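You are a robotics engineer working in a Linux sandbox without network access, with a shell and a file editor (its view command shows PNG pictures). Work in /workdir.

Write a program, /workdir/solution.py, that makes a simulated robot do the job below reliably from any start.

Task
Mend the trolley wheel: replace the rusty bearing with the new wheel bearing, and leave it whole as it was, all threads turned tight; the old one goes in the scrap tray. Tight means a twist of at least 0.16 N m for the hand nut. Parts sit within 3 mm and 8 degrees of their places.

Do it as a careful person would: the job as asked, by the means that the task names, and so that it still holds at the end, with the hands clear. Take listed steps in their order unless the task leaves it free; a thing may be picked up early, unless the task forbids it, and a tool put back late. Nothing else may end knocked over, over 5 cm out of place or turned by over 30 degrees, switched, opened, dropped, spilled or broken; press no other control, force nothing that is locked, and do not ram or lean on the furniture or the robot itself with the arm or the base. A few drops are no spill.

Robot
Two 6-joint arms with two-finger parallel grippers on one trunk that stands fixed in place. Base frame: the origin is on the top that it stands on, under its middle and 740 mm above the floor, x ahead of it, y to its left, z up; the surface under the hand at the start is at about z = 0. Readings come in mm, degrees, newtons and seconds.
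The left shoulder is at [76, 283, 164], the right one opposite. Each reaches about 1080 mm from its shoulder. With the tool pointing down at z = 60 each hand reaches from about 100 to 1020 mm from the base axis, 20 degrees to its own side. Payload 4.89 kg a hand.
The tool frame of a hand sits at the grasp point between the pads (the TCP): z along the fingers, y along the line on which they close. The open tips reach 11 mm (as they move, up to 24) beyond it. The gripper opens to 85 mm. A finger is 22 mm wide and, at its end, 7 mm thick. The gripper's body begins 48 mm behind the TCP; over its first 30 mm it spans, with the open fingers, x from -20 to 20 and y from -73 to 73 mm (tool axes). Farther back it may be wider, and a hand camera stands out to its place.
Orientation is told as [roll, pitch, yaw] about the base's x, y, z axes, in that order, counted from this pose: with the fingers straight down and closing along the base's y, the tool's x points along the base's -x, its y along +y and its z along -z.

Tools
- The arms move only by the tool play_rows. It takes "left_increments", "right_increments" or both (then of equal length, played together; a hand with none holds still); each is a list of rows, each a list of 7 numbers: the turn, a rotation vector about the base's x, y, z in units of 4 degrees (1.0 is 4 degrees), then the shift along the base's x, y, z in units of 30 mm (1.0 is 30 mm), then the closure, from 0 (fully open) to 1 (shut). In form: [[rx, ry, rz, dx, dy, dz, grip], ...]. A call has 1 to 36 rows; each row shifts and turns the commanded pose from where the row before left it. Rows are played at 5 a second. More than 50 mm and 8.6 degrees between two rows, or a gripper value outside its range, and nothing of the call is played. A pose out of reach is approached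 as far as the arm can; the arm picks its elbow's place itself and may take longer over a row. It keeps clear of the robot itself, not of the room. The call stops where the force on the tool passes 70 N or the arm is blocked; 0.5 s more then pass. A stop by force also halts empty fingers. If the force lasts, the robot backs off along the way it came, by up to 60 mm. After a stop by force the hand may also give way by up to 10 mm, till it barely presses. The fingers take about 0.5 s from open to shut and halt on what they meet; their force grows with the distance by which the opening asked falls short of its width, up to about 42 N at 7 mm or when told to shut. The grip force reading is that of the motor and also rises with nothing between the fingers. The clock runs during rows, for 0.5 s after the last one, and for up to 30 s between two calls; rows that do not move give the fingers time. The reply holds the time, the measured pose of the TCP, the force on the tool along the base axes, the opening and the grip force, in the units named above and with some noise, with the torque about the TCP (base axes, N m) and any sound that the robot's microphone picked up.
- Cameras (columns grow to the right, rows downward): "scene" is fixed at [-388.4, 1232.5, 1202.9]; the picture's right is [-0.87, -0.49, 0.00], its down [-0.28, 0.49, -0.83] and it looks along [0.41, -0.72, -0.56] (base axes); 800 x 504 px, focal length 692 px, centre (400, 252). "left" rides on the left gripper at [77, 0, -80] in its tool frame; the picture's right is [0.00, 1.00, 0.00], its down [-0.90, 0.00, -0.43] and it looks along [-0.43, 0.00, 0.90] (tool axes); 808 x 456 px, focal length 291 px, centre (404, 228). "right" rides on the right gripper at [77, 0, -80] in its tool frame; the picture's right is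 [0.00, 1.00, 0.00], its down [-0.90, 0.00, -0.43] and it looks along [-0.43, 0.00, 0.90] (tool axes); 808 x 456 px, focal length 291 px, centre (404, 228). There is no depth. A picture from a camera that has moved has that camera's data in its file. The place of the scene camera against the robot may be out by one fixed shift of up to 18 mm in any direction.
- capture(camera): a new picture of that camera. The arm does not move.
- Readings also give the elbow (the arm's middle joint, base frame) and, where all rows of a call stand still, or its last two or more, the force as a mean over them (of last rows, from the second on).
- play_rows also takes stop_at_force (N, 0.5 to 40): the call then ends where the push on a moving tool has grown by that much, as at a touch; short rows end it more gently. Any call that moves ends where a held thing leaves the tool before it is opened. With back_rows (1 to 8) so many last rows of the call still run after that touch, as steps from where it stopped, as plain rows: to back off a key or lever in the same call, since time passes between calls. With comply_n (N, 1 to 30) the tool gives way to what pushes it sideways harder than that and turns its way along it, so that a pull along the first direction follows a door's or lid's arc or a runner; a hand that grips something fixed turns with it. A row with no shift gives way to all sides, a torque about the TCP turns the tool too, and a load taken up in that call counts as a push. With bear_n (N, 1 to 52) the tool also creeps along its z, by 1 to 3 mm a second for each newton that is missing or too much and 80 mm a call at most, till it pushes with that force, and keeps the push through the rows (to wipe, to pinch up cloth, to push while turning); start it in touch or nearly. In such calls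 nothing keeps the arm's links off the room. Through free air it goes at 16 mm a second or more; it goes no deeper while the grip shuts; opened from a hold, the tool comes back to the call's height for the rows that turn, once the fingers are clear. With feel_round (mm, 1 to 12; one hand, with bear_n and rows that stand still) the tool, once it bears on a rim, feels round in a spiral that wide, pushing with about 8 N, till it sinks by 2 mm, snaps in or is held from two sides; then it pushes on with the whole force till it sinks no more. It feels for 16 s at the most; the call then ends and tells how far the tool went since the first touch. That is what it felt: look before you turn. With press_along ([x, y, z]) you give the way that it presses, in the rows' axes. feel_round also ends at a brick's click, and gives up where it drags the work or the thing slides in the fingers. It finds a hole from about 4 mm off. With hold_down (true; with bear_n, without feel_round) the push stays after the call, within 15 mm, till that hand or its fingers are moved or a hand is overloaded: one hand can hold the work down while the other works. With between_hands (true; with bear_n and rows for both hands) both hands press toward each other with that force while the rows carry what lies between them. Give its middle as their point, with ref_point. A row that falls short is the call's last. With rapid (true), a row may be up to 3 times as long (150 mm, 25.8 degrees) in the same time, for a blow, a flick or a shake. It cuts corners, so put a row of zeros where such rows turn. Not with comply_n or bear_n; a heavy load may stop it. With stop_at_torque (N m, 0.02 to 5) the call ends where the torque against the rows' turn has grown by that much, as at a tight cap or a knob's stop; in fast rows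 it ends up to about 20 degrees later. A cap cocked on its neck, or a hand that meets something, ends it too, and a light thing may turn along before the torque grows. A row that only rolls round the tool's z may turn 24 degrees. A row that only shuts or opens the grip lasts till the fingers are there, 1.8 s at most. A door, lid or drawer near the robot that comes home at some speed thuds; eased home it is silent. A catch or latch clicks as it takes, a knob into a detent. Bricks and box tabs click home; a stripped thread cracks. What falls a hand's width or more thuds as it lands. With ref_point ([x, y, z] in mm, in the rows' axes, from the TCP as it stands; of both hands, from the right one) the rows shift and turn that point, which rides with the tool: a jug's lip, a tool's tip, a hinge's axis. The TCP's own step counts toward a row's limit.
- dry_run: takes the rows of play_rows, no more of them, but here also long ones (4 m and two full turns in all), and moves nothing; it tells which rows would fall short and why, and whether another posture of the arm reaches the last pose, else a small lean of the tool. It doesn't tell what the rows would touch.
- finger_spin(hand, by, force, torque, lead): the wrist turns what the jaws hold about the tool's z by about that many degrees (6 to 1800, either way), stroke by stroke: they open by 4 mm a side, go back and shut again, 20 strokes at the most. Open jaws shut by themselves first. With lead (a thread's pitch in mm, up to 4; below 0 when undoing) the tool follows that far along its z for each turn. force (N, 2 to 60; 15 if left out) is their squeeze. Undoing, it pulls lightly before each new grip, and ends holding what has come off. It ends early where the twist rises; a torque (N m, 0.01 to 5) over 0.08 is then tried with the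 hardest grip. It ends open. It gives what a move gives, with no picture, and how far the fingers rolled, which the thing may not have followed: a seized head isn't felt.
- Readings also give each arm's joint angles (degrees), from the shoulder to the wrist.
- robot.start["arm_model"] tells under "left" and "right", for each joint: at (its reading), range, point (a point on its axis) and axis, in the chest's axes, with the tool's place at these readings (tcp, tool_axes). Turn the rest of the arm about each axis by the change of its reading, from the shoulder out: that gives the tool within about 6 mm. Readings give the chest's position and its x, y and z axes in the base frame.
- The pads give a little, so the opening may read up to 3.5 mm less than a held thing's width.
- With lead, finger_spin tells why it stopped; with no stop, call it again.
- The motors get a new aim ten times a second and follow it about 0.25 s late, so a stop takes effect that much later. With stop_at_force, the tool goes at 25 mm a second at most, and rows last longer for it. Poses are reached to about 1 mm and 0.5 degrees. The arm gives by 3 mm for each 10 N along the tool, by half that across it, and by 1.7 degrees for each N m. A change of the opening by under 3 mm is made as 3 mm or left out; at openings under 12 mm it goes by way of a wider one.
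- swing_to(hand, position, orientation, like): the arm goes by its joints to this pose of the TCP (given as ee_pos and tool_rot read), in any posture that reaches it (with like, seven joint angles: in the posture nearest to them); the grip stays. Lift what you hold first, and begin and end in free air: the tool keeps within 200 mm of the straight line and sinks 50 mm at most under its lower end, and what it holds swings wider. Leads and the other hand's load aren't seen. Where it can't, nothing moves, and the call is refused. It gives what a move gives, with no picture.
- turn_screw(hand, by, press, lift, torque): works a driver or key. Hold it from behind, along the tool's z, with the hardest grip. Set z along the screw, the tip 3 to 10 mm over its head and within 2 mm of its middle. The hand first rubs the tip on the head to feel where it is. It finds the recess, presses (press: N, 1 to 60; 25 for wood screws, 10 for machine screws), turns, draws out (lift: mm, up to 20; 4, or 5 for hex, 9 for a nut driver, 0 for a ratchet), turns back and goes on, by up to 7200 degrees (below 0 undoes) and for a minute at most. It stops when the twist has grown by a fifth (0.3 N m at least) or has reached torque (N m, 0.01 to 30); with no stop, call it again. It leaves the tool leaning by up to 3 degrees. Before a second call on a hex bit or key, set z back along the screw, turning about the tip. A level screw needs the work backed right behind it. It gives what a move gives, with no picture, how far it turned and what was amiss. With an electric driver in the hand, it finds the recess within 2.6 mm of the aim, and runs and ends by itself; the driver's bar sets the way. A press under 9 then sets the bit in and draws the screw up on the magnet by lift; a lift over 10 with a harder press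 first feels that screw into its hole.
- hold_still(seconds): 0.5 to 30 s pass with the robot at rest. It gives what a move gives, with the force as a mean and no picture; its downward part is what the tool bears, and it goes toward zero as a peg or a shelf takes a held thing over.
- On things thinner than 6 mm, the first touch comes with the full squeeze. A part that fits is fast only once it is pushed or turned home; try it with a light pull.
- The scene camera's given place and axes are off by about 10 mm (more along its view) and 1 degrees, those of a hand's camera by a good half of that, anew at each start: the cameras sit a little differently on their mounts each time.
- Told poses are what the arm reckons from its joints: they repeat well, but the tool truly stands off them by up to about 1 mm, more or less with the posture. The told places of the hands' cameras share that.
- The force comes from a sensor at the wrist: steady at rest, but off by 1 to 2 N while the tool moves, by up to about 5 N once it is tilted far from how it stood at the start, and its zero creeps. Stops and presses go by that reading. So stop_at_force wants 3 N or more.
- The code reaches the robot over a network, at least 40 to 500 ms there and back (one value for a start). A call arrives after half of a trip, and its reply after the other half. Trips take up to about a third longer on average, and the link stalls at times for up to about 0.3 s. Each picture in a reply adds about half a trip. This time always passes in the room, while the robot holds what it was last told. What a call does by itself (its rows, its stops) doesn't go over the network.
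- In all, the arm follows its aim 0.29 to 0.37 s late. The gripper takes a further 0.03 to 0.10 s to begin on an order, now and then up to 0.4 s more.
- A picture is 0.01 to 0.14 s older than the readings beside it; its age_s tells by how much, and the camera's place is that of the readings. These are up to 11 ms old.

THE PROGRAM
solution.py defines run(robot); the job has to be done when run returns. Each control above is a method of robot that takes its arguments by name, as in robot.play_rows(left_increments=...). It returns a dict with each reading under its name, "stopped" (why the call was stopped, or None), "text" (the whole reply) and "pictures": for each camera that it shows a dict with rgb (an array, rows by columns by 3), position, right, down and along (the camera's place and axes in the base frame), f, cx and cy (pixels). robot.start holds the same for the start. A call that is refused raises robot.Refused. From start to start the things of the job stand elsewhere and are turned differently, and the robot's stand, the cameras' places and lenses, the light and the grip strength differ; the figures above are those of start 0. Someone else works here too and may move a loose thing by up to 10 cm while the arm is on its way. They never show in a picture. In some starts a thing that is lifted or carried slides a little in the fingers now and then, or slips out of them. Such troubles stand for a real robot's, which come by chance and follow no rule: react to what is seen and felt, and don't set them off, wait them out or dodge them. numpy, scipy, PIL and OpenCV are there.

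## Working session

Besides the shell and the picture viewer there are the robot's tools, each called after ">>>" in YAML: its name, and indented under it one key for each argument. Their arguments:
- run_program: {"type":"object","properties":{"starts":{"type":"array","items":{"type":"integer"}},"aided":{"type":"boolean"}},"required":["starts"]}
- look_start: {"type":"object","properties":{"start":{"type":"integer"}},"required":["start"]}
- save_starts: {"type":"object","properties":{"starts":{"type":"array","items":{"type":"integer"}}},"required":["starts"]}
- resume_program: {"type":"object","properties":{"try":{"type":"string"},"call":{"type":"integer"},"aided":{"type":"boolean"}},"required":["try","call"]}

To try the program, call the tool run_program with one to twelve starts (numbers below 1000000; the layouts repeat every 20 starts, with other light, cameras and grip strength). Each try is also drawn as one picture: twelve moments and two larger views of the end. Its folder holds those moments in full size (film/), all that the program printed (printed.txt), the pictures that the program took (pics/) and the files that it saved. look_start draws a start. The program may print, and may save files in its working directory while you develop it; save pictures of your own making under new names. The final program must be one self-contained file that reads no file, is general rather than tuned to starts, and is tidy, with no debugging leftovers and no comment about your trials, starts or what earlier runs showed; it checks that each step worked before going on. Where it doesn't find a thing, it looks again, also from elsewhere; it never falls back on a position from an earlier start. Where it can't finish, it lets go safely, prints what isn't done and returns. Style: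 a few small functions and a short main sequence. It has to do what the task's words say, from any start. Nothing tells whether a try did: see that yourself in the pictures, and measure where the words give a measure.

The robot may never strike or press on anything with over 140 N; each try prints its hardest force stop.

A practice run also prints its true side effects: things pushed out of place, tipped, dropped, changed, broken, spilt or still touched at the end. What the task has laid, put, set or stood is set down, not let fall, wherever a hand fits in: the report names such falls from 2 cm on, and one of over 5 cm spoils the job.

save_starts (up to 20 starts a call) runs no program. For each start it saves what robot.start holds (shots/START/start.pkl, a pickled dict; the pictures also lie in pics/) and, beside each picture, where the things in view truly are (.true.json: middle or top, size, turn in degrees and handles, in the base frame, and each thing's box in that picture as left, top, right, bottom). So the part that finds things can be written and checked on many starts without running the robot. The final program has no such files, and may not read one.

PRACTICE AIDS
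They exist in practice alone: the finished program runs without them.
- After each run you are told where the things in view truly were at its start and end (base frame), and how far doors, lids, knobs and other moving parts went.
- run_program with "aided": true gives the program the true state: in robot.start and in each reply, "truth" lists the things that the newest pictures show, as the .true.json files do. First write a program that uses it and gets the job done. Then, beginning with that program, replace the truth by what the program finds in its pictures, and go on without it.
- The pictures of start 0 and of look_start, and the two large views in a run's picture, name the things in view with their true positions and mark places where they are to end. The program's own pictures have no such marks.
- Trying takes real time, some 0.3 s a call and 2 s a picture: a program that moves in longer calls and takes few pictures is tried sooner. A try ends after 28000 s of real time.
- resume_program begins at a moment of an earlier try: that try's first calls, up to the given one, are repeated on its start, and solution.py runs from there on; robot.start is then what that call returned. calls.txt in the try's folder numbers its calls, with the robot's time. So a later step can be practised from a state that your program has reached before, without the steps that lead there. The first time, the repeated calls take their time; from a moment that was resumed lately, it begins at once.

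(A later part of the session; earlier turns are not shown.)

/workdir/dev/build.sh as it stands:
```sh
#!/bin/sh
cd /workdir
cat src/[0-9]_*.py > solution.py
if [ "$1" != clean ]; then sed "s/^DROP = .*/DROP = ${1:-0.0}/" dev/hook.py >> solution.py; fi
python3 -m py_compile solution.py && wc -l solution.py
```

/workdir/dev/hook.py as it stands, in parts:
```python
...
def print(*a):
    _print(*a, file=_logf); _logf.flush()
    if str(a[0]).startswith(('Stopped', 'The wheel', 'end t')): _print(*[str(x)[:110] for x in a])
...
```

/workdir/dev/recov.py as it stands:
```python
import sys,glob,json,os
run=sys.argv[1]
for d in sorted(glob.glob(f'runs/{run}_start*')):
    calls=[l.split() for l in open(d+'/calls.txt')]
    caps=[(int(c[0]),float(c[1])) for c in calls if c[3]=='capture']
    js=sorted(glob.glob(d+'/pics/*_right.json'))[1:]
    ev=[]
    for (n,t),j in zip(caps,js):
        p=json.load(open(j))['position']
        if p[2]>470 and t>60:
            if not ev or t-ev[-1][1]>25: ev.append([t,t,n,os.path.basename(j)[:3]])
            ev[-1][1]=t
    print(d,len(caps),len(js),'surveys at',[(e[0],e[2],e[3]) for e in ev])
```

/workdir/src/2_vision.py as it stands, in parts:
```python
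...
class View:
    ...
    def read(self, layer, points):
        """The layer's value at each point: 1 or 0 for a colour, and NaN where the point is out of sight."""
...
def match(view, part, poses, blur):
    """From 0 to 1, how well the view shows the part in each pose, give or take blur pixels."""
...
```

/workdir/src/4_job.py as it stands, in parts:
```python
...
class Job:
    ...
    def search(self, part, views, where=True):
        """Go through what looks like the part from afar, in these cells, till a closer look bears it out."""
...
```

```bash
cd /workdir && for s in 16 3 6 14 19; do echo "#### $s"; grep -E "^== (PLACED|NOT|GOT|recover)|!!|left the|Stopped|slip" runs/047_start$s/log.txt | cut -c1-200; done
```

```text
#### 16
== PLACED base [ 239.5 -382.9    9.5    0.   120. ] r base 183 mast 452
== GOT base [ 356.4 -167.9    9.5    0.    89.2]
      >> 152 stopped in row 24 (right hand): the held thing left the tool; the commanded pose is now the measured one
  !! move([ -64.  -143.   111.5  -19.8   30. ],[ -41.2 -129.8  109.8  -26.4   30. ],[ -18.4 -116.6  107.5  -33.    30. ]) the new bearing is not in the fingers [  35.4 -161.8  113.6    0.    40.2] 19.
== NOT PLACED mast the new bearing is not in the fingers
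  !! move([ 297.7 -172.7  108.4  -27.    80.9],[ 326.9 -173.9  107.3  -30.    85.5],[ 356.  -175.1  106.1  -33.    90. ]) the new bearing is not in the fingers [ 355.5 -175.6  106.   -33.1   90.2] 19.
Stopped the new bearing is not in the fingers 1
#### 3
      >> 66 stopped in row 6 (right hand): the held thing left the tool; the commanded pose is now the measured one
  !! move([  14.3 -178.8  104.8  -33.    -0.1],[  10.9 -201.6  104.8  -33.    -7.6],[   7.4 -224.5  104.8  -33.   -15. ]) the new bearing is not in the fingers [   7.6 -224.   104.7  -33.   -15. ] 19.
== NOT PLACED base the new bearing is not in the fingers
  !! move([   7.6 -224.   107.5  -33.   -15. ]) the new bearing is not in the fingers [   7.9 -224.   107.8  -33.   -14.9] 19.2 call 69
Stopped the new bearing is not in the fingers 0
#### 6
== PLACED base [  37.1 -281.1    9.5    0.   -30. ] r base 141 mast 283
== GOT base [258.7 152.1   9.5   0.  -30.5]
== PLACED mast [ 19.8 -86.3   9.5   0.   30. ] r base 336 mast 88
== GOT mast [258.7 152.4   9.5   0.  -23. ]
== PLACED edge [ -33.5 -149.1    9.5    0.    30. ] r base 287 mast 153
== GOT edge [260.6 152.8   9.5   0.   -1. ]
== PLACED base [ 199.6 -298.8    9.5    0.   150. ] r base 185 mast 359
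      >> 467 stopped in row 6 (right hand): the held thing left the tool; the commanded pose is now the measured one
  !! move([200.2 152.  111.5 -19.8   0. ],[226.6 152.  109.8 -26.4   0. ],[252.9 152.  107.5 -33.    0. ]) the new bearing is not in the fingers [ 318.2 -362.7  112.9   -0.4  148.4] 19.6 call 467
== recover(new bearing,1) t 453.0 call 467
== GOT base [259.1 152.4   9.5   0.    7.9]
      >> 547 stopped in row 1 (right hand): the held thing left the tool; the commanded pose is now the measured one
  !! move([252.1 151.9 104.8 -33.2  -0.2]) the new bearing is not in the fingers [251.6 152.7  57.1 -33.2  -0.2] 19.3 call 547
== NOT PLACED mast the new bearing is not in the fingers
  !! move([251.6 152.7 100.8 -33.2  -0.2]) the new bearing is not in the fingers [251.5 152.6 100.9 -33.2  -0.2] 19.3 call 549
Stopped the new bearing is not in the fingers 4
#### 14
== PLACED base [ 219.5 -313.4    9.5    0.   150. ] r base 192 mast 383
== GOT base [ 428.4 -336.9    9.5    0.    82. ]
== PLACED mast [ 50.7 -82.4   9.5   0.   30. ] r base 338 mast 97
      >> 231 stopped in row 35 (right hand): the held thing left the tool; the commanded pose is now the measured one
  !! move([ 428.  -395.8  111.5  -19.8   90. ],[ 428.  -369.4  109.8  -26.4   90. ],[ 428.  -343.1  107.5  -33.    90. ]) the new bearing is not in the fingers [ 428.5 -430.7  112.1  -11.    89.7] 19.
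== recover(new bearing,1) t 322.0 call 231
== GOT mast [ 428.6 -336.     9.5    0.     0.3]
== PLACED edge [ -28.8 -100.1    9.5    0.    45. ] r base 332 mast 104
== GOT edge [ 428.1 -336.7    9.5    0.    93.4]
      >> 362 stopped in row 6 (right hand): the held thing left the tool; the commanded pose is now the measured one
  !! move([ -45.2 -265.1  111.5  -19.8  -30. ],[ -22.4 -278.3  109.8  -26.4  -30. ],[   0.4 -291.5  107.5  -33.   -30. ]) the new bearing is not in the fingers [ 426.4 -462.9  113.2   -0.3   88.1] 19.
== NOT PLACED base the new bearing is not in the fingers
  !! move([ 427.4 -391.   111.4  -19.9   89.2],[ 427.7 -367.   109.7  -26.5   89.6],[ 428.  -343.1  107.5  -33.    90. ]) the new bearing is not in the fingers [ 428.  -342.6  108.1  -33.    89.9] 19.
Stopped the new bearing is not in the fingers 3
#### 19
== PLACED base [  74.8 -230.1    9.5    0.   195. ] r base 190 mast 242
      >> 140 stopped in row 4 (right hand): the held thing left the tool; the commanded pose is now the measured one
  !! move([171.8 -97.  104.8 -33.  120. ],[180.8 -83.9 104.8 -33.  112.5],[189.8 -70.8 104.8 -33.  105. ]) the new bearing is not in the fingers [ 115.3 -179.4  104.8  -33.2  167.6] 19.6 call 140
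== recover(new bearing,1) t 140.2 call 140
== GOT base [188.9 -64.2   9.5   0.  106.5]
== PLACED mast [99.8 10.2  9.5  0.  90. ] r base 432 mast 100
== GOT mast [187.7 -63.6   9.5   0.    2.2]
== PLACED edge [  -1.2 -154.     9.5    0.    15. ] r base 273 mast 154
== GOT edge [188.  -63.4   9.5   0.  107.1]
== PLACED base [  17.3 -285.7    9.5    0.   -30. ] r base 141 mast 286
== GOT base [188.8 -64.2   9.5   0.  -11.4]
== PLACED mast [   5.  -111.4    9.5    0.    30. ] r base 313 mast 112
== GOT mast [188.  -64.    9.5   0.  105.1]
```

```bash
cd /workdir && python3 - <<'E'
import glob,re,collections
c=collections.Counter(); n=collections.Counter()
for f in sorted(glob.glob('runs/04[123]_start*/log.txt')):
    L=open(f).read().splitlines()
    for i,l in enumerate(L):
        m=re.match(r'== pick_up\((.*?)\)',l)
        if m: n[m.group(1)]+=1
        m=re.search(r'!! .* the (.*?) is not in the fingers (\[.*?\])',l)
        if m: c[m.group(1)]+=1; print(f[5:17],m.group(1),m.group(2),L[i-1][6:70])
for k in n: print(k,c[k],'/',n[k])
E
grep -B12 -A3 "left the tool" runs/047_start3/log.txt | cut -c1-200
```

```text
041_start300 spacer [253.9  71.5 147.4 -33.3  89.9] >> 178 stopped in row 2 (right hand): the held thing left the to
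041_start300 new bearing [167.2  38.4 139.9 -33.   90.2] >> 281 stopped in row 4 (right hand): the held thing left the to
041_start304 upper bearing [203.9  82.4 156.6   0.    0.1] >> 212 stopped in row 2 (right hand): the held thing left the to
041_start304 wheel [203.1  81.6 148.7  -0.3   0.1] >> 271 stopped in row 2 (right hand): the held thing left the to
041_start305 upper bearing [303.6  82.5 205.5  -0.3  -0.1] >> 147 stopped in row 3 (right hand): the held thing left the to
041_start305 spacer [ 440.1 -449.5   67.8  -33.    90.4] >> 224 stopped in row 1 (right hand): the held thing left the to
041_start309 upper bearing [354.9  81.7 155.8   0.1   0.1] >> 146 stopped in row 2 (right hand): the held thing left the to
041_start309 spacer [356.   63.1 210.3 -32.8  89.7] >> 276 stopped in row 19 (right hand): the held thing left the t
041_start311 thread guard [317.2 139.5 141.   -0.2   0. ] >> 316 stopped in row 5 (right hand): the held thing left the to
042_start312 thread guard [ 400.3 -463.8   35.9    0.2    0. ] >> 142 stopped in row 2 (right hand): the held thing left the to
042_start312 upper bearing [253.5 -17.4 151.1   0.1   0. ] >> 199 stopped in row 1 (right hand): the held thing left the to
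042_start312 spacer [254.3 -27.2 118.3 -32.8  89.7] >> 275 stopped in row 1 (right hand): the held thing left the to
042_start312 new bearing [137.9 -10.   50.6 -33.1  90. ] >> 441 stopped in row 1 (right hand): the held thing left the to
042_start316 upper bearing [323.4 240.3 104.8   0.4  -0.3] >> 147 stopped in row 13 (right hand): the held thing left the t
042_start316 new bearing [271.8 -90.8 148.4 -32.9 104.3] >> 261 stopped in row 7 (right hand): the held thing left the to
043_start324 new bearing [110.6 -34.2 105.  -32.9  60.1] >> 224 stopped in row 4 (right hand): the held thing left the to
043_start331 upper bearing [353.6  32.4 193.   -0.3   0.4] >> 146 stopped in row 3 (right hand): the held thing left the to
043_start331 wheel [353.4  31.6 177.6   0.1   0. ] >> 295 stopped in row 2 (right hand): the held thing left the to
043_start332 spacer [253.3 -28.8 209.8 -32.7  89.7] >> 180 stopped in row 3 (right hand): the held thing left the to
043_start332 new bearing [136.9 -10.3  50.  -33.1  90.1] >> 310 stopped in row 1 (right hand): the held thing left the to
043_start333 hand nut [304.1 224.8  38.7   0.3  29.8] >> 108 stopped in row 2 (right hand): the held thing left the to
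043_start333 rusty bearing [253.5  75.1  98.2 -32.9  90. ] >> 240 stopped in row 1 (right hand): the held thing left the to
043_start334 axle collar [ 492.1 -160.2   91.3    0.3   59.8] >> 120 stopped in row 4 (right hand): the held thing left the to
hub cap 0 / 72
hand nut 1 / 74
axle collar 1 / 73
thread guard 2 / 74
upper bearing 6 / 78
wheel 2 / 75
spacer 5 / 77
rusty bearing 1 / 38
new bearing 5 / 43
      dry: right hand would fall short: row 5, 6, 7, 8, 9, 10, 11, 12, 13, 14, 15, 16, 17, 18, 19, 20, 21, 22, 23, 24, 25, 26, 27, 
      dry: right hand would fall short: row 22 (row 22: the arm would meet the robot's body; short by 18.0 mm and 3.0 degrees; anot
      dry: right hand would fall short: row 5, 6, 7, 8, 9, 10, 11, 12, 13, 14, 15, 16, 17, 18, 19, 20, 21, 22, 23, 24, 25, 26, 27, 
      dry: right hand would fall short: row 18, 19, 20, 21, 22, 23, 24 (row 18: joint 6 at its end (1 is at the shoulder); short by
      dry: right hand would fall short: row 5, 6, 7, 8, 9, 10, 11, 12, 13, 14, 15, 16, 17, 18, 19, 20, 21, 22, 23, 24, 25, 26, 27, 
      dry: right hand would fall short: row 19, 20, 21, 22, 23, 24 (row 19: joint 6 at its end (1 is at the shoulder); short by 35.
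      dry: right hand would fall short: row 4, 5, 6, 7, 8, 9, 10, 11, 12, 13, 14, 15, 16, 17, 18 (row 4: the arm would meet the rob
      dry: right hand would fall short: row 19, 20, 21, 22, 23, 24, 25 (row 19: joint 6 at its end (1 is at the shoulder); short by
      dry: right hand would fall short: row 4, 5, 6, 7, 8, 9, 10, 11, 12, 13, 14, 15 (row 4: the arm would meet the robot's body; s
      dry: right hand would fall short: row 18, 19, 20, 21, 22, 23, 24, 25 (row 18: joint 6 at its end (1 is at the shoulder); shor
      dry: right hand would fall short: row 11 (row 11: the arm would meet the robot's body; short by 0.0 mm and 3.0 degrees; no cl
      dry: right hand would fall short: row 26 (row 26: the arm would meet the robot's body; short by 0.0 mm and 3.0 degrees; no cl
      >> 66 stopped in row 6 (right hand): the held thing left the tool; the commanded pose is now the measured one
  !! move([  14.3 -178.8  104.8  -33.    -0.1],[  10.9 -201.6  104.8  -33.    -7.6],[   7.4 -224.5  104.8  -33.   -15. ]) the new bearing is not in the fingers [   7.6 -224.   104.7  -33.   -15. ] 19.
== NOT PLACED base the new bearing is not in the fingers
== set_down(_,0) t 79.3 call 66
```

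```bash
cd /workdir && dev/build.sh clean && diff dev/clean_v4.py solution.py; cp solution.py dev/clean_v5.py; awk 'length>120' solution.py | wc -l
```

```text
1109 solution.py
824d823
<         right, left = apart(CELLS, self.shoulders[:, None])
827,828c826,827
<         within_reach = (right > 200) & (left > 110) & (apart(CELLS, [0, 0]) > 65)
<         poses = bench.possible(part, CELLS[where & taken & within_reach], part.rests)
---
>         off_robot = (apart(CELLS, self.shoulders[:, None]).min(0) > 110) & (apart(CELLS, [0, 0]) > 65)
>         poses = bench.possible(part, CELLS[where & taken & off_robot], part.rests)
0
```

>>> run_program:
  starts: [416,500,501,502,503,504,505,506,507,508,509]
  aided: false

```text
start 416: the program ran to its end; ended at 766 s after 402 calls; force stops 0; side effects: none; picture: runs/048_start416/film.png
truly, at the start (base frame, mm): wheel bearing middle [199.0, -224.0, 10.0], turned 131.0 degrees; wheel bearing middle [304.0, -18.0, 98.0], turned -90.0 degrees; thread guard middle [304.0, -18.0, 32.0], turned -90.0 degrees; thread guard middle [304.0, -18.0, 113.0], turned -90.0 degrees; spoked wheel middle [304.0, -18.0, 72.0], turned -90.0 degrees; axle collar middle [304.0, -18.0, 123.0], turned -90.0 degrees; hand nut middle [304.0, -18.0, 135.0], turned -90.0 degrees; hub cap middle [304.0, -18.0, 156.0], turned -90.0 degrees; scrap tray top [452.0, -262.0, 4.0], turned -114.0 degrees; leaflet middle [539.0, 70.0, 133.0], turned -85.0 degrees; scrap tray middle [452.0, -262.0, 15.0], turned -114.0 degrees
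truly, at the end (base frame, mm): wheel bearing middle [304.0, -18.0, 98.0], turned -91.0 degrees; thread guard middle [304.0, -18.0, 32.0], turned -90.0 degrees; thread guard middle [304.0, -18.0, 113.0], turned -90.0 degrees; spoked wheel middle [305.0, -17.0, 72.0], turned -90.0 degrees; axle collar middle [304.0, -18.0, 123.0], turned -90.0 degrees; hand nut middle [304.0, -18.0, 135.0], turned -127.0 degrees; hub cap middle [304.0, -18.0, 156.0], turned -89.0 degrees; rusty bearing middle [450.0, -261.0, 14.0], turned -30.0 degrees; scrap tray top [452.0, -262.0, 4.0], turned -114.0 degrees; leaflet middle [539.0, 70.0, 133.0], turned -85.0 degrees; scrap tray middle [452.0, -262.0, 15.0], turned -114.0 degrees
The wheel is mended and the rusty bearing is in the scrap tray.

start 500: the program ran to its end; ended at 852 s after 477 calls; force stops 0; side effects: none; picture: runs/048_start500/film.png
truly, at the start (base frame, mm): wheel bearing middle [109.0, 22.0, 10.0], turned 177.0 degrees; thread guard middle [254.0, 82.0, 113.0], turned -90.0 degrees; spoked wheel middle [254.0, 82.0, 72.0], turned -90.0 degrees; hand nut middle [254.0, 82.0, 135.0], turned -90.0 degrees; hub cap middle [254.0, 82.0, 156.0], turned -90.0 degrees; scrap tray top [282.0, -180.0, 4.0], turned 27.0 degrees; leaflet middle [497.0, 33.0, 133.0], turned -87.0 degrees
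truly, at the end (base frame, mm): thread guard middle [254.0, 82.0, 113.0], turned -90.0 degrees; spoked wheel middle [254.0, 82.0, 72.0], turned -91.0 degrees; hand nut middle [254.0, 82.0, 135.0], turned -157.0 degrees; hub cap middle [254.0, 82.0, 156.0], turned -89.0 degrees; rusty bearing middle [281.0, -180.0, 14.0], turned -76.0 degrees; scrap tray top [282.0, -180.0, 4.0], turned 27.0 degrees; leaflet middle [497.0, 33.0, 133.0], turned -87.0 degrees; scrap tray middle [282.0, -180.0, 15.0], turned 27.0 degrees
The wheel is mended and the rusty bearing is in the scrap tray.

start 501: the program ran to its end; ended at 902 s after 382 calls; force stops 0; side effects: none; picture: runs/048_start501/film.png
truly, at the start (base frame, mm): wheel bearing middle [391.0, -49.0, 10.0], turned 136.0 degrees; wheel bearing middle [354.0, 82.0, 98.0], turned -90.0 degrees; thread guard middle [354.0, 82.0, 32.0], turned -90.0 degrees; thread guard middle [354.0, 82.0, 113.0], turned -90.0 degrees; spoked wheel middle [354.0, 82.0, 72.0], turned -90.0 degrees; axle collar middle [354.0, 82.0, 123.0], turned -90.0 degrees; hand nut middle [354.0, 82.0, 135.0], turned -90.0 degrees; hub cap middle [354.0, 82.0, 156.0], turned -90.0 degrees; rusty bearing middle [354.0, 82.0, 47.0], turned -90.0 degrees; scrap tray top [260.0, -102.0, 4.0], turned 37.0 degrees; leaflet middle [567.0, 0.0, 133.0], turned -83.0 degrees; light switch rocker middle [736.0, 600.0, 453.0], turned to 7.0 degrees (shut -7.0, open 7.0); scrap tray middle [260.0, -102.0, 15.0], turned 37.0 degrees
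truly, at the end (base frame, mm): wheel bearing middle [354.0, 82.0, 47.0], turned 135.0 degrees; wheel bearing middle [354.0, 82.0, 98.0], turned -91.0 degrees; thread guard middle [354.0, 82.0, 32.0], turned -90.0 degrees; thread guard middle [354.0, 82.0, 113.0], turned -91.0 degrees; spoked wheel middle [354.0, 82.0, 72.0], turned -90.0 degrees; axle collar middle [354.0, 82.0, 123.0], turned -90.0 degrees; hand nut middle [354.0, 82.0, 135.0], turned -125.0 degrees; hub cap middle [354.0, 82.0, 156.0], turned -90.0 degrees; rusty bearing middle [261.0, -101.0, 14.0], turned -60.0 degrees; scrap tray top [261.0, -102.0, 4.0], turned 37.0 degrees; leaflet middle [567.0, 0.0, 133.0], turned -83.0 degrees; scrap tray middle [261.0, -102.0, 15.0], turned 37.0 degrees
truly, parts that move: light switch rocker turns from -7 (shut) to 7 (open) degrees: 7 at the start, 7 to 7 on the way, 7 at the end
The wheel is mended and the rusty bearing is in the scrap tray.

start 502: the program ran to its end; ended at 846 s after 523 calls; force stops 0; side effects: none; picture: runs/048_start502/film.png
truly, at the start (base frame, mm): wheel bearing middle [204.0, 32.0, 98.0], turned -90.0 degrees; thread guard middle [204.0, 32.0, 32.0], turned -90.0 degrees; thread guard middle [204.0, 32.0, 113.0], turned -90.0 degrees; spoked wheel middle [204.0, 32.0, 72.0], turned -90.0 degrees; axle collar middle [204.0, 32.0, 123.0], turned -90.0 degrees; hand nut middle [204.0, 32.0, 135.0], turned -90.0 degrees; hub cap middle [204.0, 32.0, 156.0], turned -90.0 degrees; scrap tray top [162.0, -270.0, 4.0], turned 132.0 degrees; leaflet middle [459.0, 124.0, 133.0], turned -93.0 degrees
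truly, at the end (base frame, mm): wheel bearing middle [204.0, 32.0, 98.0], turned -90.0 degrees; thread guard middle [204.0, 32.0, 32.0], turned -90.0 degrees; thread guard middle [203.0, 32.0, 113.0], turned -91.0 degrees; spoked wheel middle [203.0, 32.0, 72.0], turned -90.0 degrees; axle collar middle [205.0, 32.0, 123.0], turned -89.0 degrees; hand nut middle [204.0, 32.0, 135.0], turned -155.0 degrees; hub cap middle [204.0, 32.0, 156.0], turned -90.0 degrees; rusty bearing middle [160.0, -265.0, 14.0], turned -13.0 degrees; scrap tray top [162.0, -270.0, 4.0], turned 132.0 degrees; leaflet middle [459.0, 124.0, 133.0], turned -93.0 degrees; scrap tray middle [162.0, -270.0, 15.0], turned 132.0 degrees
The wheel is mended and the rusty bearing is in the scrap tray.

start 503: the program ran to its end; ended at 756 s after 407 calls; force stops 0; side effects: none; picture: runs/048_start503/film.png
truly, at the start (base frame, mm): wheel bearing middle [28.0, -131.0, 10.0], turned -33.0 degrees; thread guard middle [254.0, 82.0, 113.0], turned -90.0 degrees; spoked wheel middle [254.0, 82.0, 72.0], turned -90.0 degrees; hand nut middle [254.0, 82.0, 135.0], turned -90.0 degrees; hub cap middle [254.0, 82.0, 156.0], turned -90.0 degrees; scrap tray top [279.0, -91.0, 4.0], turned -142.0 degrees; leaflet middle [520.0, 115.0, 133.0], turned -90.0 degrees; scrap tray middle [279.0, -91.0, 15.0], turned -142.0 degrees
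truly, at the end (base frame, mm): thread guard middle [254.0, 82.0, 113.0], turned -89.0 degrees; spoked wheel middle [254.0, 81.0, 72.0], turned -90.0 degrees; hand nut middle [254.0, 82.0, 135.0], turned -155.0 degrees; hub cap middle [254.0, 82.0, 156.0], turned -90.0 degrees; rusty bearing middle [279.0, -89.0, 14.0], turned -60.0 degrees; scrap tray top [279.0, -91.0, 4.0], turned -142.0 degrees; leaflet middle [520.0, 115.0, 133.0], turned -90.0 degrees; scrap tray middle [279.0, -91.0, 15.0], turned -142.0 degrees
The wheel is mended and the rusty bearing is in the scrap tray.

start 504: the program ran to its end; ended at 759 s after 397 calls; force stops 0; side effects: none; picture: runs/048_start504/film.png
truly, at the start (base frame, mm): wheel bearing middle [115.0, -27.0, 10.0], turned -17.0 degrees; thread guard middle [204.0, 82.0, 113.0], turned -90.0 degrees; spoked wheel middle [204.0, 82.0, 72.0], turned -90.0 degrees; hand nut middle [204.0, 82.0, 135.0], turned -90.0 degrees; hub cap middle [204.0, 82.0, 156.0], turned -90.0 degrees; scrap tray top [156.0, -151.0, 4.0], turned 78.0 degrees; leaflet middle [459.0, 51.0, 133.0], turned -88.0 degrees
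truly, at the end (base frame, mm): thread guard middle [204.0, 82.0, 113.0], turned -91.0 degrees; spoked wheel middle [204.0, 82.0, 72.0], turned -90.0 degrees; hand nut middle [204.0, 82.0, 135.0], turned -155.0 degrees; hub cap middle [204.0, 82.0, 156.0], turned -75.0 degrees; rusty bearing middle [156.0, -150.0, 14.0], turned -15.0 degrees; scrap tray top [156.0, -151.0, 4.0], turned 78.0 degrees; leaflet middle [459.0, 51.0, 133.0], turned -88.0 degrees; scrap tray middle [156.0, -151.0, 15.0], turned 78.0 degrees
The wheel is mended and the rusty bearing is in the scrap tray.

start 505: the program ran to its end; ended at 719 s after 378 calls; force stops 0; side effects: none; picture: runs/048_start505/film.png
truly, at the start (base frame, mm): wheel bearing middle [186.0, -180.0, 10.0], turned 53.0 degrees; thread guard middle [304.0, 82.0, 113.0], turned -90.0 degrees; spoked wheel middle [304.0, 82.0, 72.0], turned -90.0 degrees; hand nut middle [304.0, 82.0, 135.0], turned -90.0 degrees; hub cap middle [304.0, 82.0, 156.0], turned -90.0 degrees; scrap tray top [456.0, -131.0, 4.0], turned -3.0 degrees; leaflet middle [552.0, 147.0, 133.0], turned -90.0 degrees; scrap tray middle [456.0, -131.0, 15.0], turned -3.0 degrees
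truly, at the end (base frame, mm): thread guard middle [304.0, 81.0, 113.0], turned -91.0 degrees; spoked wheel middle [304.0, 82.0, 72.0], turned -90.0 degrees; hand nut middle [304.0, 82.0, 135.0], turned -157.0 degrees; hub cap middle [304.0, 82.0, 156.0], turned -90.0 degrees; rusty bearing middle [455.0, -130.0, 14.0], turned -90.0 degrees; scrap tray top [456.0, -131.0, 4.0], turned -3.0 degrees; leaflet middle [552.0, 147.0, 133.0], turned -90.0 degrees; scrap tray middle [456.0, -131.0, 15.0], turned -3.0 degrees
The wheel is mended and the rusty bearing is in the scrap tray.

start 506: the program ran to its end; ended at 820 s after 410 calls; force stops 0; side effects: none; picture: runs/048_start506/film.png
truly, at the start (base frame, mm): wheel bearing middle [51.0, -163.0, 10.0], turned -113.0 degrees; thread guard middle [254.0, -18.0, 113.0], turned -90.0 degrees; spoked wheel middle [254.0, -18.0, 72.0], turned -90.0 degrees; axle collar middle [254.0, -18.0, 123.0], turned -90.0 degrees; hand nut middle [254.0, -18.0, 135.0], turned -90.0 degrees; hub cap middle [254.0, -18.0, 156.0], turned -90.0 degrees; scrap tray top [366.0, -303.0, 4.0], turned -84.0 degrees; leaflet middle [460.0, 37.0, 133.0], turned -96.0 degrees; scrap tray middle [366.0, -303.0, 15.0], turned -84.0 degrees
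truly, at the end (base frame, mm): thread guard middle [254.0, -18.0, 113.0], turned -90.0 degrees; spoked wheel middle [254.0, -17.0, 72.0], turned -90.0 degrees; axle collar middle [254.0, -18.0, 123.0], turned -90.0 degrees; hand nut middle [254.0, -18.0, 135.0], turned -132.0 degrees; hub cap middle [254.0, -18.0, 156.0], turned -90.0 degrees; rusty bearing middle [366.0, -302.0, 14.0], turned -90.0 degrees; scrap tray top [366.0, -303.0, 4.0], turned -84.0 degrees; leaflet middle [460.0, 37.0, 133.0], turned -96.0 degrees; scrap tray middle [366.0, -303.0, 15.0], turned -84.0 degrees
The wheel is mended and the rusty bearing is in the scrap tray.

start 507: the program ran to its end; ended at 869 s after 429 calls; force stops 0; side effects: none; picture: runs/048_start507/film.png
truly, at the start (base frame, mm): wheel bearing middle [18.0, -91.0, 10.0], turned 9.0 degrees; thread guard middle [254.0, 82.0, 113.0], turned -90.0 degrees; spoked wheel middle [254.0, 82.0, 72.0], turned -90.0 degrees; hand nut middle [254.0, 82.0, 135.0], turned -90.0 degrees; hub cap middle [254.0, 82.0, 156.0], turned -90.0 degrees; scrap tray top [251.0, -193.0, 4.0], turned -95.0 degrees; leaflet middle [486.0, 99.0, 133.0], turned -96.0 degrees
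truly, at the end (base frame, mm): thread guard middle [254.0, 82.0, 113.0], turned -90.0 degrees; spoked wheel middle [254.0, 81.0, 72.0], turned -90.0 degrees; hand nut middle [254.0, 82.0, 135.0], turned -156.0 degrees; hub cap middle [254.0, 82.0, 156.0], turned -50.0 degrees; rusty bearing middle [250.0, -193.0, 14.0], turned 0.0 degrees; scrap tray top [251.0, -193.0, 4.0], turned -95.0 degrees; leaflet middle [486.0, 99.0, 133.0], turned -96.0 degrees; scrap tray middle [251.0, -193.0, 15.0], turned -95.0 degrees
The wheel is mended and the rusty bearing is in the scrap tray.

start 508: the program ran to its end; ended at 837 s after 378 calls; force stops 0; side effects: none; picture: runs/048_start508/film.png
truly, at the start (base frame, mm): wheel bearing middle [434.0, -50.0, 10.0], turned 2.0 degrees; thread guard middle [354.0, 82.0, 32.0], turned -90.0 degrees; thread guard middle [354.0, 82.0, 113.0], turned -90.0 degrees; spoked wheel middle [354.0, 82.0, 72.0], turned -90.0 degrees; axle collar middle [354.0, 82.0, 123.0], turned -90.0 degrees; hand nut middle [354.0, 82.0, 135.0], turned -90.0 degrees; hub cap middle [354.0, 82.0, 156.0], turned -90.0 degrees; scrap tray top [207.0, -197.0, 4.0], turned -179.0 degrees; leaflet middle [589.0, -1.0, 133.0], turned -94.0 degrees
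truly, at the end (base frame, mm): wheel bearing middle [354.0, 82.0, 47.0], turned 31.0 degrees; thread guard middle [354.0, 82.0, 32.0], turned -90.0 degrees; thread guard middle [354.0, 81.0, 113.0], turned -90.0 degrees; spoked wheel middle [355.0, 82.0, 72.0], turned -90.0 degrees; axle collar middle [354.0, 81.0, 123.0], turned -90.0 degrees; hand nut middle [354.0, 82.0, 135.0], turned -125.0 degrees; hub cap middle [354.0, 82.0, 156.0], turned -90.0 degrees; rusty bearing middle [207.0, -196.0, 14.0], turned -45.0 degrees; scrap tray top [207.0, -197.0, 4.0], turned -179.0 degrees; leaflet middle [589.0, -1.0, 133.0], turned -94.0 degrees; scrap tray middle [207.0, -197.0, 15.0], turned -179.0 degrees
The wheel is mended and the rusty bearing is in the scrap tray.

start 509: the program ran to its end; ended at 738 s after 380 calls; force stops 0; side effects: none; picture: runs/048_start509/film.png
truly, at the start (base frame, mm): wheel bearing middle [290.0, -70.0, 10.0], turned 148.0 degrees; thread guard middle [354.0, 82.0, 32.0], turned -90.0 degrees; thread guard middle [354.0, 82.0, 113.0], turned -90.0 degrees; spoked wheel middle [354.0, 82.0, 72.0], turned -90.0 degrees; axle collar middle [354.0, 82.0, 123.0], turned -90.0 degrees; hand nut middle [354.0, 82.0, 135.0], turned -90.0 degrees; hub cap middle [354.0, 82.0, 156.0], turned -90.0 degrees; scrap tray top [427.0, -229.0, 4.0], turned -84.0 degrees; scrap tray middle [427.0, -229.0, 15.0], turned -84.0 degrees; leaflet middle [600.0, 82.0, 133.0], turned -89.0 degrees
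truly, at the end (base frame, mm): thread guard middle [354.0, 82.0, 32.0], turned -90.0 degrees; thread guard middle [354.0, 82.0, 113.0], turned -90.0 degrees; spoked wheel middle [354.0, 82.0, 72.0], turned -90.0 degrees; axle collar middle [354.0, 82.0, 123.0], turned -90.0 degrees; hand nut middle [354.0, 82.0, 135.0], turned -130.0 degrees; hub cap middle [354.0, 82.0, 156.0], turned -90.0 degrees; rusty bearing middle [428.0, -228.0, 14.0], turned -165.0 degrees; scrap tray top [427.0, -229.0, 4.0], turned -84.0 degrees; leaflet middle [600.0, 82.0, 133.0], turned -89.0 degrees; scrap tray middle [427.0, -229.0, 15.0], turned -84.0 degrees
The wheel is mended and the rusty bearing is in the scrap tray.
```

```bash
cd /workdir && python3 dev/recov.py 048; python3 - <<'E'
import glob,json,numpy as np,cv2,os
d='runs/048_start416'
ps=sorted(glob.glob(d+'/pics/*_right.png'))
ims=[]
for p in ps[-36:-12]:
    im=cv2.resize(cv2.imread(p),(323,182),interpolation=cv2.INTER_AREA); cv2.putText(im,os.path.basename(p)[:3],(4,18),0,0.6,(0,255,255),2); ims.append(im)
cv2.imwrite('data/ev/x.png',np.vstack([np.hstack(ims[k:k+6]) for k in range(0,24,6)]))
E
```

```text
runs/048_start416 63 63 surveys at []
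runs/048_start500 80 80 surveys at [(224.5, 136, '165'), (357.2, 226, '264')]
runs/048_start501 55 55 surveys at []
runs/048_start502 75 75 surveys at [(314.5, 180, '214')]
runs/048_start503 63 63 surveys at []
runs/048_start504 55 55 surveys at []
runs/048_start505 55 55 surveys at []
runs/048_start506 55 55 surveys at []
runs/048_start507 71 71 surveys at []
runs/048_start508 55 55 surveys at []
runs/048_start509 55 55 surveys at []
```

View /workdir/data/ev/x.png

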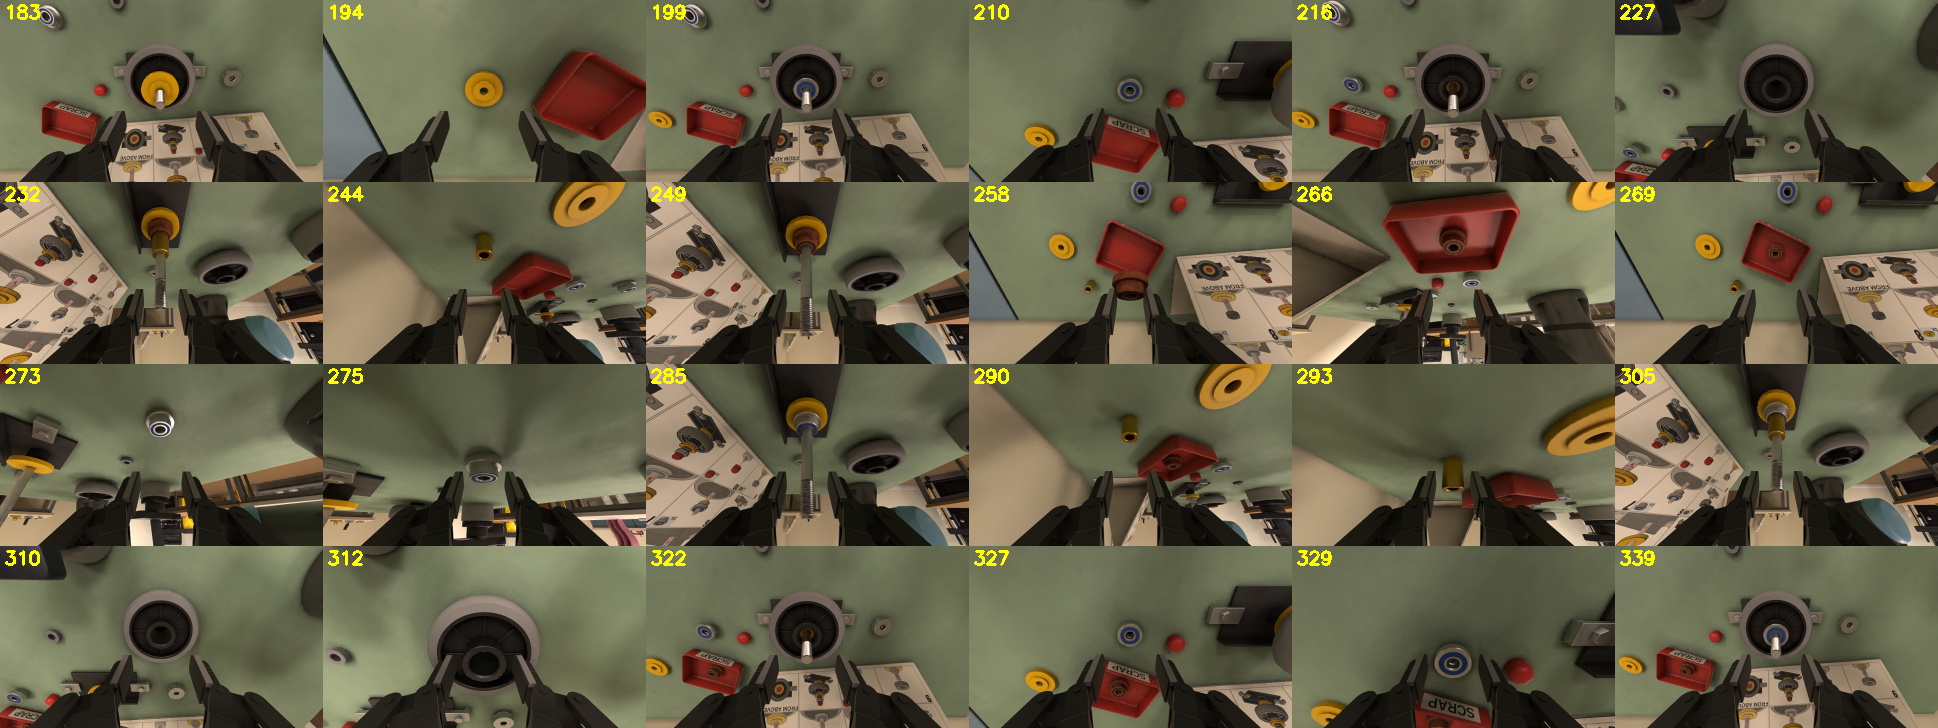

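>>> run_program:
  starts: [510,511,512,513,514,515,516,517,518,519]
  aided: false

```text
start 510: the program ran to its end; ended at 887 s after 451 calls; force stops 0; side effects: none; picture: runs/049_start510/film.png
truly, at the start (base frame, mm): wheel bearing middle [341.0, 115.0, 10.0], turned -78.0 degrees; wheel bearing middle [254.0, 82.0, 98.0], turned -90.0 degrees; thread guard middle [254.0, 82.0, 32.0], turned -90.0 degrees; thread guard middle [254.0, 82.0, 113.0], turned -90.0 degrees; spoked wheel middle [254.0, 82.0, 72.0], turned -90.0 degrees; axle collar middle [254.0, 82.0, 123.0], turned -90.0 degrees; hand nut middle [254.0, 82.0, 135.0], turned -90.0 degrees; hub cap middle [254.0, 82.0, 156.0], turned -90.0 degrees; scrap tray top [198.0, -177.0, 4.0], turned -78.0 degrees; light switch rocker middle [636.0, 600.0, 453.0], turned to 7.0 degrees (shut -7.0, open 7.0); leaflet middle [480.0, 48.0, 133.0], turned -91.0 degrees
truly, at the end (base frame, mm): wheel bearing middle [254.0, 82.0, 47.0], turned -47.0 degrees; wheel bearing middle [254.0, 82.0, 98.0], turned -91.0 degrees; thread guard middle [254.0, 82.0, 32.0], turned -90.0 degrees; thread guard middle [254.0, 82.0, 113.0], turned -90.0 degrees; spoked wheel middle [254.0, 83.0, 72.0], turned -90.0 degrees; axle collar middle [254.0, 82.0, 123.0], turned -110.0 degrees; hand nut middle [254.0, 82.0, 135.0], turned -149.0 degrees; hub cap middle [254.0, 82.0, 156.0], turned -76.0 degrees; rusty bearing middle [199.0, -175.0, 14.0], turned 0.0 degrees; scrap tray top [198.0, -177.0, 4.0], turned -78.0 degrees; leaflet middle [480.0, 48.0, 133.0], turned -91.0 degrees; scrap tray middle [198.0, -177.0, 15.0], turned -78.0 degrees
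truly, parts that move: light switch rocker turns from -7 (shut) to 7 (open) degrees: 7 at the start, 7 to 7 on the way, 7 at the end
The wheel is mended and the rusty bearing is in the scrap tray.

start 511: the program ran to its end; ended at 743 s after 382 calls; force stops 0; side effects: none; picture: runs/049_start511/film.png
truly, at the start (base frame, mm): wheel bearing middle [173.0, -121.0, 10.0], turned -65.0 degrees; thread guard middle [354.0, 32.0, 113.0], turned -90.0 degrees; spoked wheel middle [354.0, 32.0, 72.0], turned -90.0 degrees; axle collar middle [354.0, 32.0, 123.0], turned -90.0 degrees; hand nut middle [354.0, 32.0, 135.0], turned -90.0 degrees; hub cap middle [354.0, 32.0, 156.0], turned -90.0 degrees; scrap tray top [513.0, -162.0, 4.0], turned -96.0 degrees; leaflet middle [595.0, 140.0, 133.0], turned -89.0 degrees; scrap tray middle [513.0, -162.0, 15.0], turned -96.0 degrees
truly, at the end (base frame, mm): thread guard middle [354.0, 32.0, 113.0], turned -90.0 degrees; spoked wheel middle [354.0, 32.0, 72.0], turned -90.0 degrees; axle collar middle [354.0, 32.0, 123.0], turned -89.0 degrees; hand nut middle [354.0, 32.0, 135.0], turned -127.0 degrees; hub cap middle [354.0, 32.0, 156.0], turned -90.0 degrees; rusty bearing middle [513.0, -163.0, 14.0], turned -90.0 degrees; scrap tray top [513.0, -163.0, 4.0], turned -96.0 degrees; leaflet middle [595.0, 140.0, 133.0], turned -89.0 degrees; scrap tray middle [513.0, -163.0, 15.0], turned -96.0 degrees
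The wheel is mended and the rusty bearing is in the scrap tray.

start 512: the program ran to its end; ended at 1033 s after 561 calls; force stops 0; side effects: none; picture: runs/049_start512/film.png
truly, at the start (base frame, mm): wheel bearing middle [138.0, -3.0, 10.0], turned 123.0 degrees; thread guard middle [254.0, -18.0, 113.0], turned -90.0 degrees; spoked wheel middle [254.0, -18.0, 72.0], turned -90.0 degrees; hand nut middle [254.0, -18.0, 135.0], turned -90.0 degrees; hub cap middle [254.0, -18.0, 156.0], turned -90.0 degrees; scrap tray top [284.0, -273.0, 4.0], turned -93.0 degrees; leaflet middle [472.0, 43.0, 133.0], turned -98.0 degrees
truly, at the end (base frame, mm): thread guard middle [254.0, -18.0, 113.0], turned -90.0 degrees; spoked wheel middle [254.0, -18.0, 72.0], turned -90.0 degrees; hand nut middle [254.0, -18.0, 135.0], turned -130.0 degrees; hub cap middle [254.0, -18.0, 156.0], turned -91.0 degrees; rusty bearing middle [283.0, -272.0, 14.0], turned -78.0 degrees; scrap tray top [284.0, -273.0, 4.0], turned -93.0 degrees; leaflet middle [472.0, 43.0, 133.0], turned -98.0 degrees; scrap tray middle [284.0, -273.0, 15.0], turned -93.0 degrees
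The wheel is mended and the rusty bearing is in the scrap tray.

start 513: the program ran to its end; ended at 752 s after 403 calls; force stops 0; side effects: none; picture: runs/049_start513/film.png
truly, at the start (base frame, mm): wheel bearing middle [221.0, -72.0, 10.0], turned -79.0 degrees; thread guard middle [254.0, 82.0, 113.0], turned -90.0 degrees; spoked wheel middle [254.0, 82.0, 72.0], turned -90.0 degrees; hand nut middle [254.0, 82.0, 135.0], turned -90.0 degrees; hub cap middle [254.0, 82.0, 156.0], turned -90.0 degrees; scrap tray top [275.0, -279.0, 4.0], turned -173.0 degrees; leaflet middle [493.0, 22.0, 133.0], turned -91.0 degrees
truly, at the end (base frame, mm): thread guard middle [254.0, 82.0, 113.0], turned -91.0 degrees; spoked wheel middle [254.0, 81.0, 72.0], turned -90.0 degrees; hand nut middle [254.0, 82.0, 135.0], turned -147.0 degrees; hub cap middle [254.0, 82.0, 156.0], turned -90.0 degrees; rusty bearing middle [275.0, -279.0, 14.0], turned -75.0 degrees; scrap tray top [275.0, -279.0, 4.0], turned -173.0 degrees; leaflet middle [493.0, 22.0, 133.0], turned -91.0 degrees
The wheel is mended and the rusty bearing is in the scrap tray.

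start 514: the program ran to its end; ended at 821 s after 456 calls; force stops 0; side effects: none; picture: runs/049_start514/film.png
truly, at the start (base frame, mm): thread guard middle [254.0, 82.0, 113.0], turned -90.0 degrees; spoked wheel middle [254.0, 82.0, 72.0], turned -90.0 degrees; hand nut middle [254.0, 82.0, 135.0], turned -90.0 degrees; hub cap middle [254.0, 82.0, 156.0], turned -90.0 degrees; leaflet middle [489.0, 151.0, 133.0], turned -87.0 degrees; light switch rocker middle [635.0, 600.0, 453.0], turned to 7.0 degrees (shut -7.0, open 7.0)
truly, at the end (base frame, mm): thread guard middle [255.0, 82.0, 113.0], turned -90.0 degrees; spoked wheel middle [254.0, 81.0, 72.0], turned -90.0 degrees; hand nut middle [254.0, 82.0, 135.0], turned -156.0 degrees; hub cap middle [254.0, 82.0, 156.0], turned -90.0 degrees; rusty bearing middle [204.0, -115.0, 14.0], turned -177.0 degrees; scrap tray top [205.0, -115.0, 4.0], turned 93.0 degrees; leaflet middle [489.0, 151.0, 133.0], turned -87.0 degrees; scrap tray middle [205.0, -115.0, 15.0], turned 93.0 degrees
truly, parts that move: light switch rocker turns from -7 (shut) to 7 (open) degrees: 7 at the start, 7 to 7 on the way, 7 at the end
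The wheel is mended and the rusty bearing is in the scrap tray.

start 515: the program ran to its end; ended at 783 s after 403 calls; force stops 0; side effects: none; picture: runs/049_start515/film.png
truly, at the start (base frame, mm): wheel bearing middle [170.0, -233.0, 10.0], turned -105.0 degrees; thread guard middle [254.0, 32.0, 113.0], turned -90.0 degrees; spoked wheel middle [254.0, 32.0, 72.0], turned -90.0 degrees; axle collar middle [254.0, 32.0, 123.0], turned -90.0 degrees; hand nut middle [254.0, 32.0, 135.0], turned -90.0 degrees; hub cap middle [254.0, 32.0, 156.0], turned -90.0 degrees; leaflet middle [443.0, 151.0, 133.0], turned -88.0 degrees
truly, at the end (base frame, mm): thread guard middle [254.0, 32.0, 113.0], turned -90.0 degrees; spoked wheel middle [254.0, 32.0, 72.0], turned -89.0 degrees; axle collar middle [254.0, 32.0, 123.0], turned -90.0 degrees; hand nut middle [254.0, 32.0, 135.0], turned -135.0 degrees; hub cap middle [254.0, 32.0, 156.0], turned -91.0 degrees; rusty bearing middle [143.0, -109.0, 14.0], turned -45.0 degrees; scrap tray top [144.0, -109.0, 4.0], turned -155.0 degrees; leaflet middle [443.0, 151.0, 133.0], turned -88.0 degrees; scrap tray middle [144.0, -109.0, 15.0], turned -155.0 degrees
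The wheel is mended and the rusty bearing is in the scrap tray.

start 516: the program ran to its end; ended at 801 s after 446 calls; force stops 0; side effects: none; picture: runs/049_start516/film.png
truly, at the start (base frame, mm): wheel bearing middle [199.0, -224.0, 10.0], turned 131.0 degrees; thread guard middle [304.0, -18.0, 32.0], turned -90.0 degrees; thread guard middle [304.0, -18.0, 113.0], turned -90.0 degrees; spoked wheel middle [304.0, -18.0, 72.0], turned -90.0 degrees; axle collar middle [304.0, -18.0, 123.0], turned -90.0 degrees; hand nut middle [304.0, -18.0, 135.0], turned -90.0 degrees; hub cap middle [304.0, -18.0, 156.0], turned -90.0 degrees; scrap tray top [452.0, -262.0, 4.0], turned -114.0 degrees; leaflet middle [539.0, 70.0, 133.0], turned -85.0 degrees; scrap tray middle [452.0, -262.0, 15.0], turned -114.0 degrees
truly, at the end (base frame, mm): wheel bearing middle [304.0, -18.0, 47.0], turned 21.0 degrees; thread guard middle [304.0, -18.0, 32.0], turned -90.0 degrees; thread guard middle [304.0, -18.0, 113.0], turned -90.0 degrees; spoked wheel middle [304.0, -18.0, 72.0], turned -91.0 degrees; axle collar middle [304.0, -18.0, 123.0], turned -90.0 degrees; hand nut middle [304.0, -18.0, 135.0], turned -128.0 degrees; hub cap middle [304.0, -18.0, 156.0], turned -90.0 degrees; rusty bearing middle [452.0, -262.0, 14.0], turned -30.0 degrees; scrap tray top [452.0, -262.0, 4.0], turned -114.0 degrees; leaflet middle [539.0, 70.0, 133.0], turned -85.0 degrees; scrap tray middle [452.0, -262.0, 15.0], turned -114.0 degrees
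The wheel is mended and the rusty bearing is in the scrap tray.

start 517: the program ran to its end; ended at 703 s after 378 calls; force stops 0; side effects: none; picture: runs/049_start517/film.png
truly, at the start (base frame, mm): wheel bearing middle [193.0, -183.0, 10.0], turned 153.0 degrees; thread guard middle [254.0, 82.0, 113.0], turned -90.0 degrees; spoked wheel middle [254.0, 82.0, 72.0], turned -90.0 degrees; hand nut middle [254.0, 82.0, 135.0], turned -90.0 degrees; hub cap middle [254.0, 82.0, 156.0], turned -90.0 degrees; scrap tray top [314.0, -66.0, 4.0], turned -167.0 degrees; leaflet middle [508.0, 144.0, 133.0], turned -92.0 degrees
truly, at the end (base frame, mm): thread guard middle [254.0, 82.0, 113.0], turned -90.0 degrees; spoked wheel middle [254.0, 82.0, 72.0], turned -90.0 degrees; hand nut middle [254.0, 82.0, 135.0], turned -155.0 degrees; hub cap middle [254.0, 82.0, 156.0], turned -89.0 degrees; rusty bearing middle [312.0, -66.0, 14.0], turned -90.0 degrees; scrap tray top [314.0, -66.0, 4.0], turned -167.0 degrees; scrap tray middle [314.0, -66.0, 15.0], turned -167.0 degrees; leaflet middle [508.0, 144.0, 133.0], turned -92.0 degrees
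The wheel is mended and the rusty bearing is in the scrap tray.

start 518: the program ran to its end; ended at 1246 s after 645 calls; force stops 0; side effects: none; picture: runs/049_start518/film.png
truly, at the start (base frame, mm): wheel bearing middle [299.0, -266.0, 10.0], turned -143.0 degrees; wheel bearing middle [354.0, -18.0, 98.0], turned -90.0 degrees; thread guard middle [354.0, -18.0, 32.0], turned -90.0 degrees; thread guard middle [354.0, -18.0, 113.0], turned -90.0 degrees; spoked wheel middle [354.0, -18.0, 72.0], turned -90.0 degrees; axle collar middle [354.0, -18.0, 123.0], turned -90.0 degrees; hand nut middle [354.0, -18.0, 135.0], turned -90.0 degrees; hub cap middle [354.0, -18.0, 156.0], turned -90.0 degrees; scrap tray top [414.0, -298.0, 4.0], turned -115.0 degrees; leaflet middle [582.0, 61.0, 133.0], turned -80.0 degrees; scrap tray middle [414.0, -298.0, 15.0], turned -115.0 degrees
truly, at the end (base frame, mm): 
Stopped, as the spacer is out of reach. Not done: refit the spacer, refit the wheel, refit the upper bearing, refit the thread guard, refit the axle collar, refit the hand nut, refit the hub cap

start 519: the program ran to its end; ended at 787 s after 387 calls; force stops 0; side effects: none; picture: runs/049_start519/film.png
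truly, at the start (base frame, mm): wheel bearing middle [266.0, -93.0, 10.0], turned -15.0 degrees; thread guard middle [254.0, 82.0, 113.0], turned -90.0 degrees; spoked wheel middle [254.0, 82.0, 72.0], turned -90.0 degrees; axle collar middle [254.0, 82.0, 123.0], turned -90.0 degrees; hand nut middle [254.0, 82.0, 135.0], turned -90.0 degrees; hub cap middle [254.0, 82.0, 156.0], turned -90.0 degrees; leaflet middle [489.0, 31.0, 133.0], turned -89.0 degrees
truly, at the end (base frame, mm): thread guard middle [254.0, 82.0, 113.0], turned -90.0 degrees; spoked wheel middle [254.0, 82.0, 72.0], turned -89.0 degrees; axle collar middle [255.0, 82.0, 123.0], turned -90.0 degrees; hand nut middle [254.0, 82.0, 135.0], turned -158.0 degrees; hub cap middle [254.0, 82.0, 156.0], turned -91.0 degrees; rusty bearing middle [201.0, -226.0, 14.0], turned 0.0 degrees; scrap tray top [202.0, -227.0, 4.0], turned -76.0 degrees; leaflet middle [489.0, 31.0, 133.0], turned -89.0 degrees; scrap tray middle [202.0, -227.0, 15.0], turned -76.0 degrees
The wheel is mended and the rusty bearing is in the scrap tray.
```

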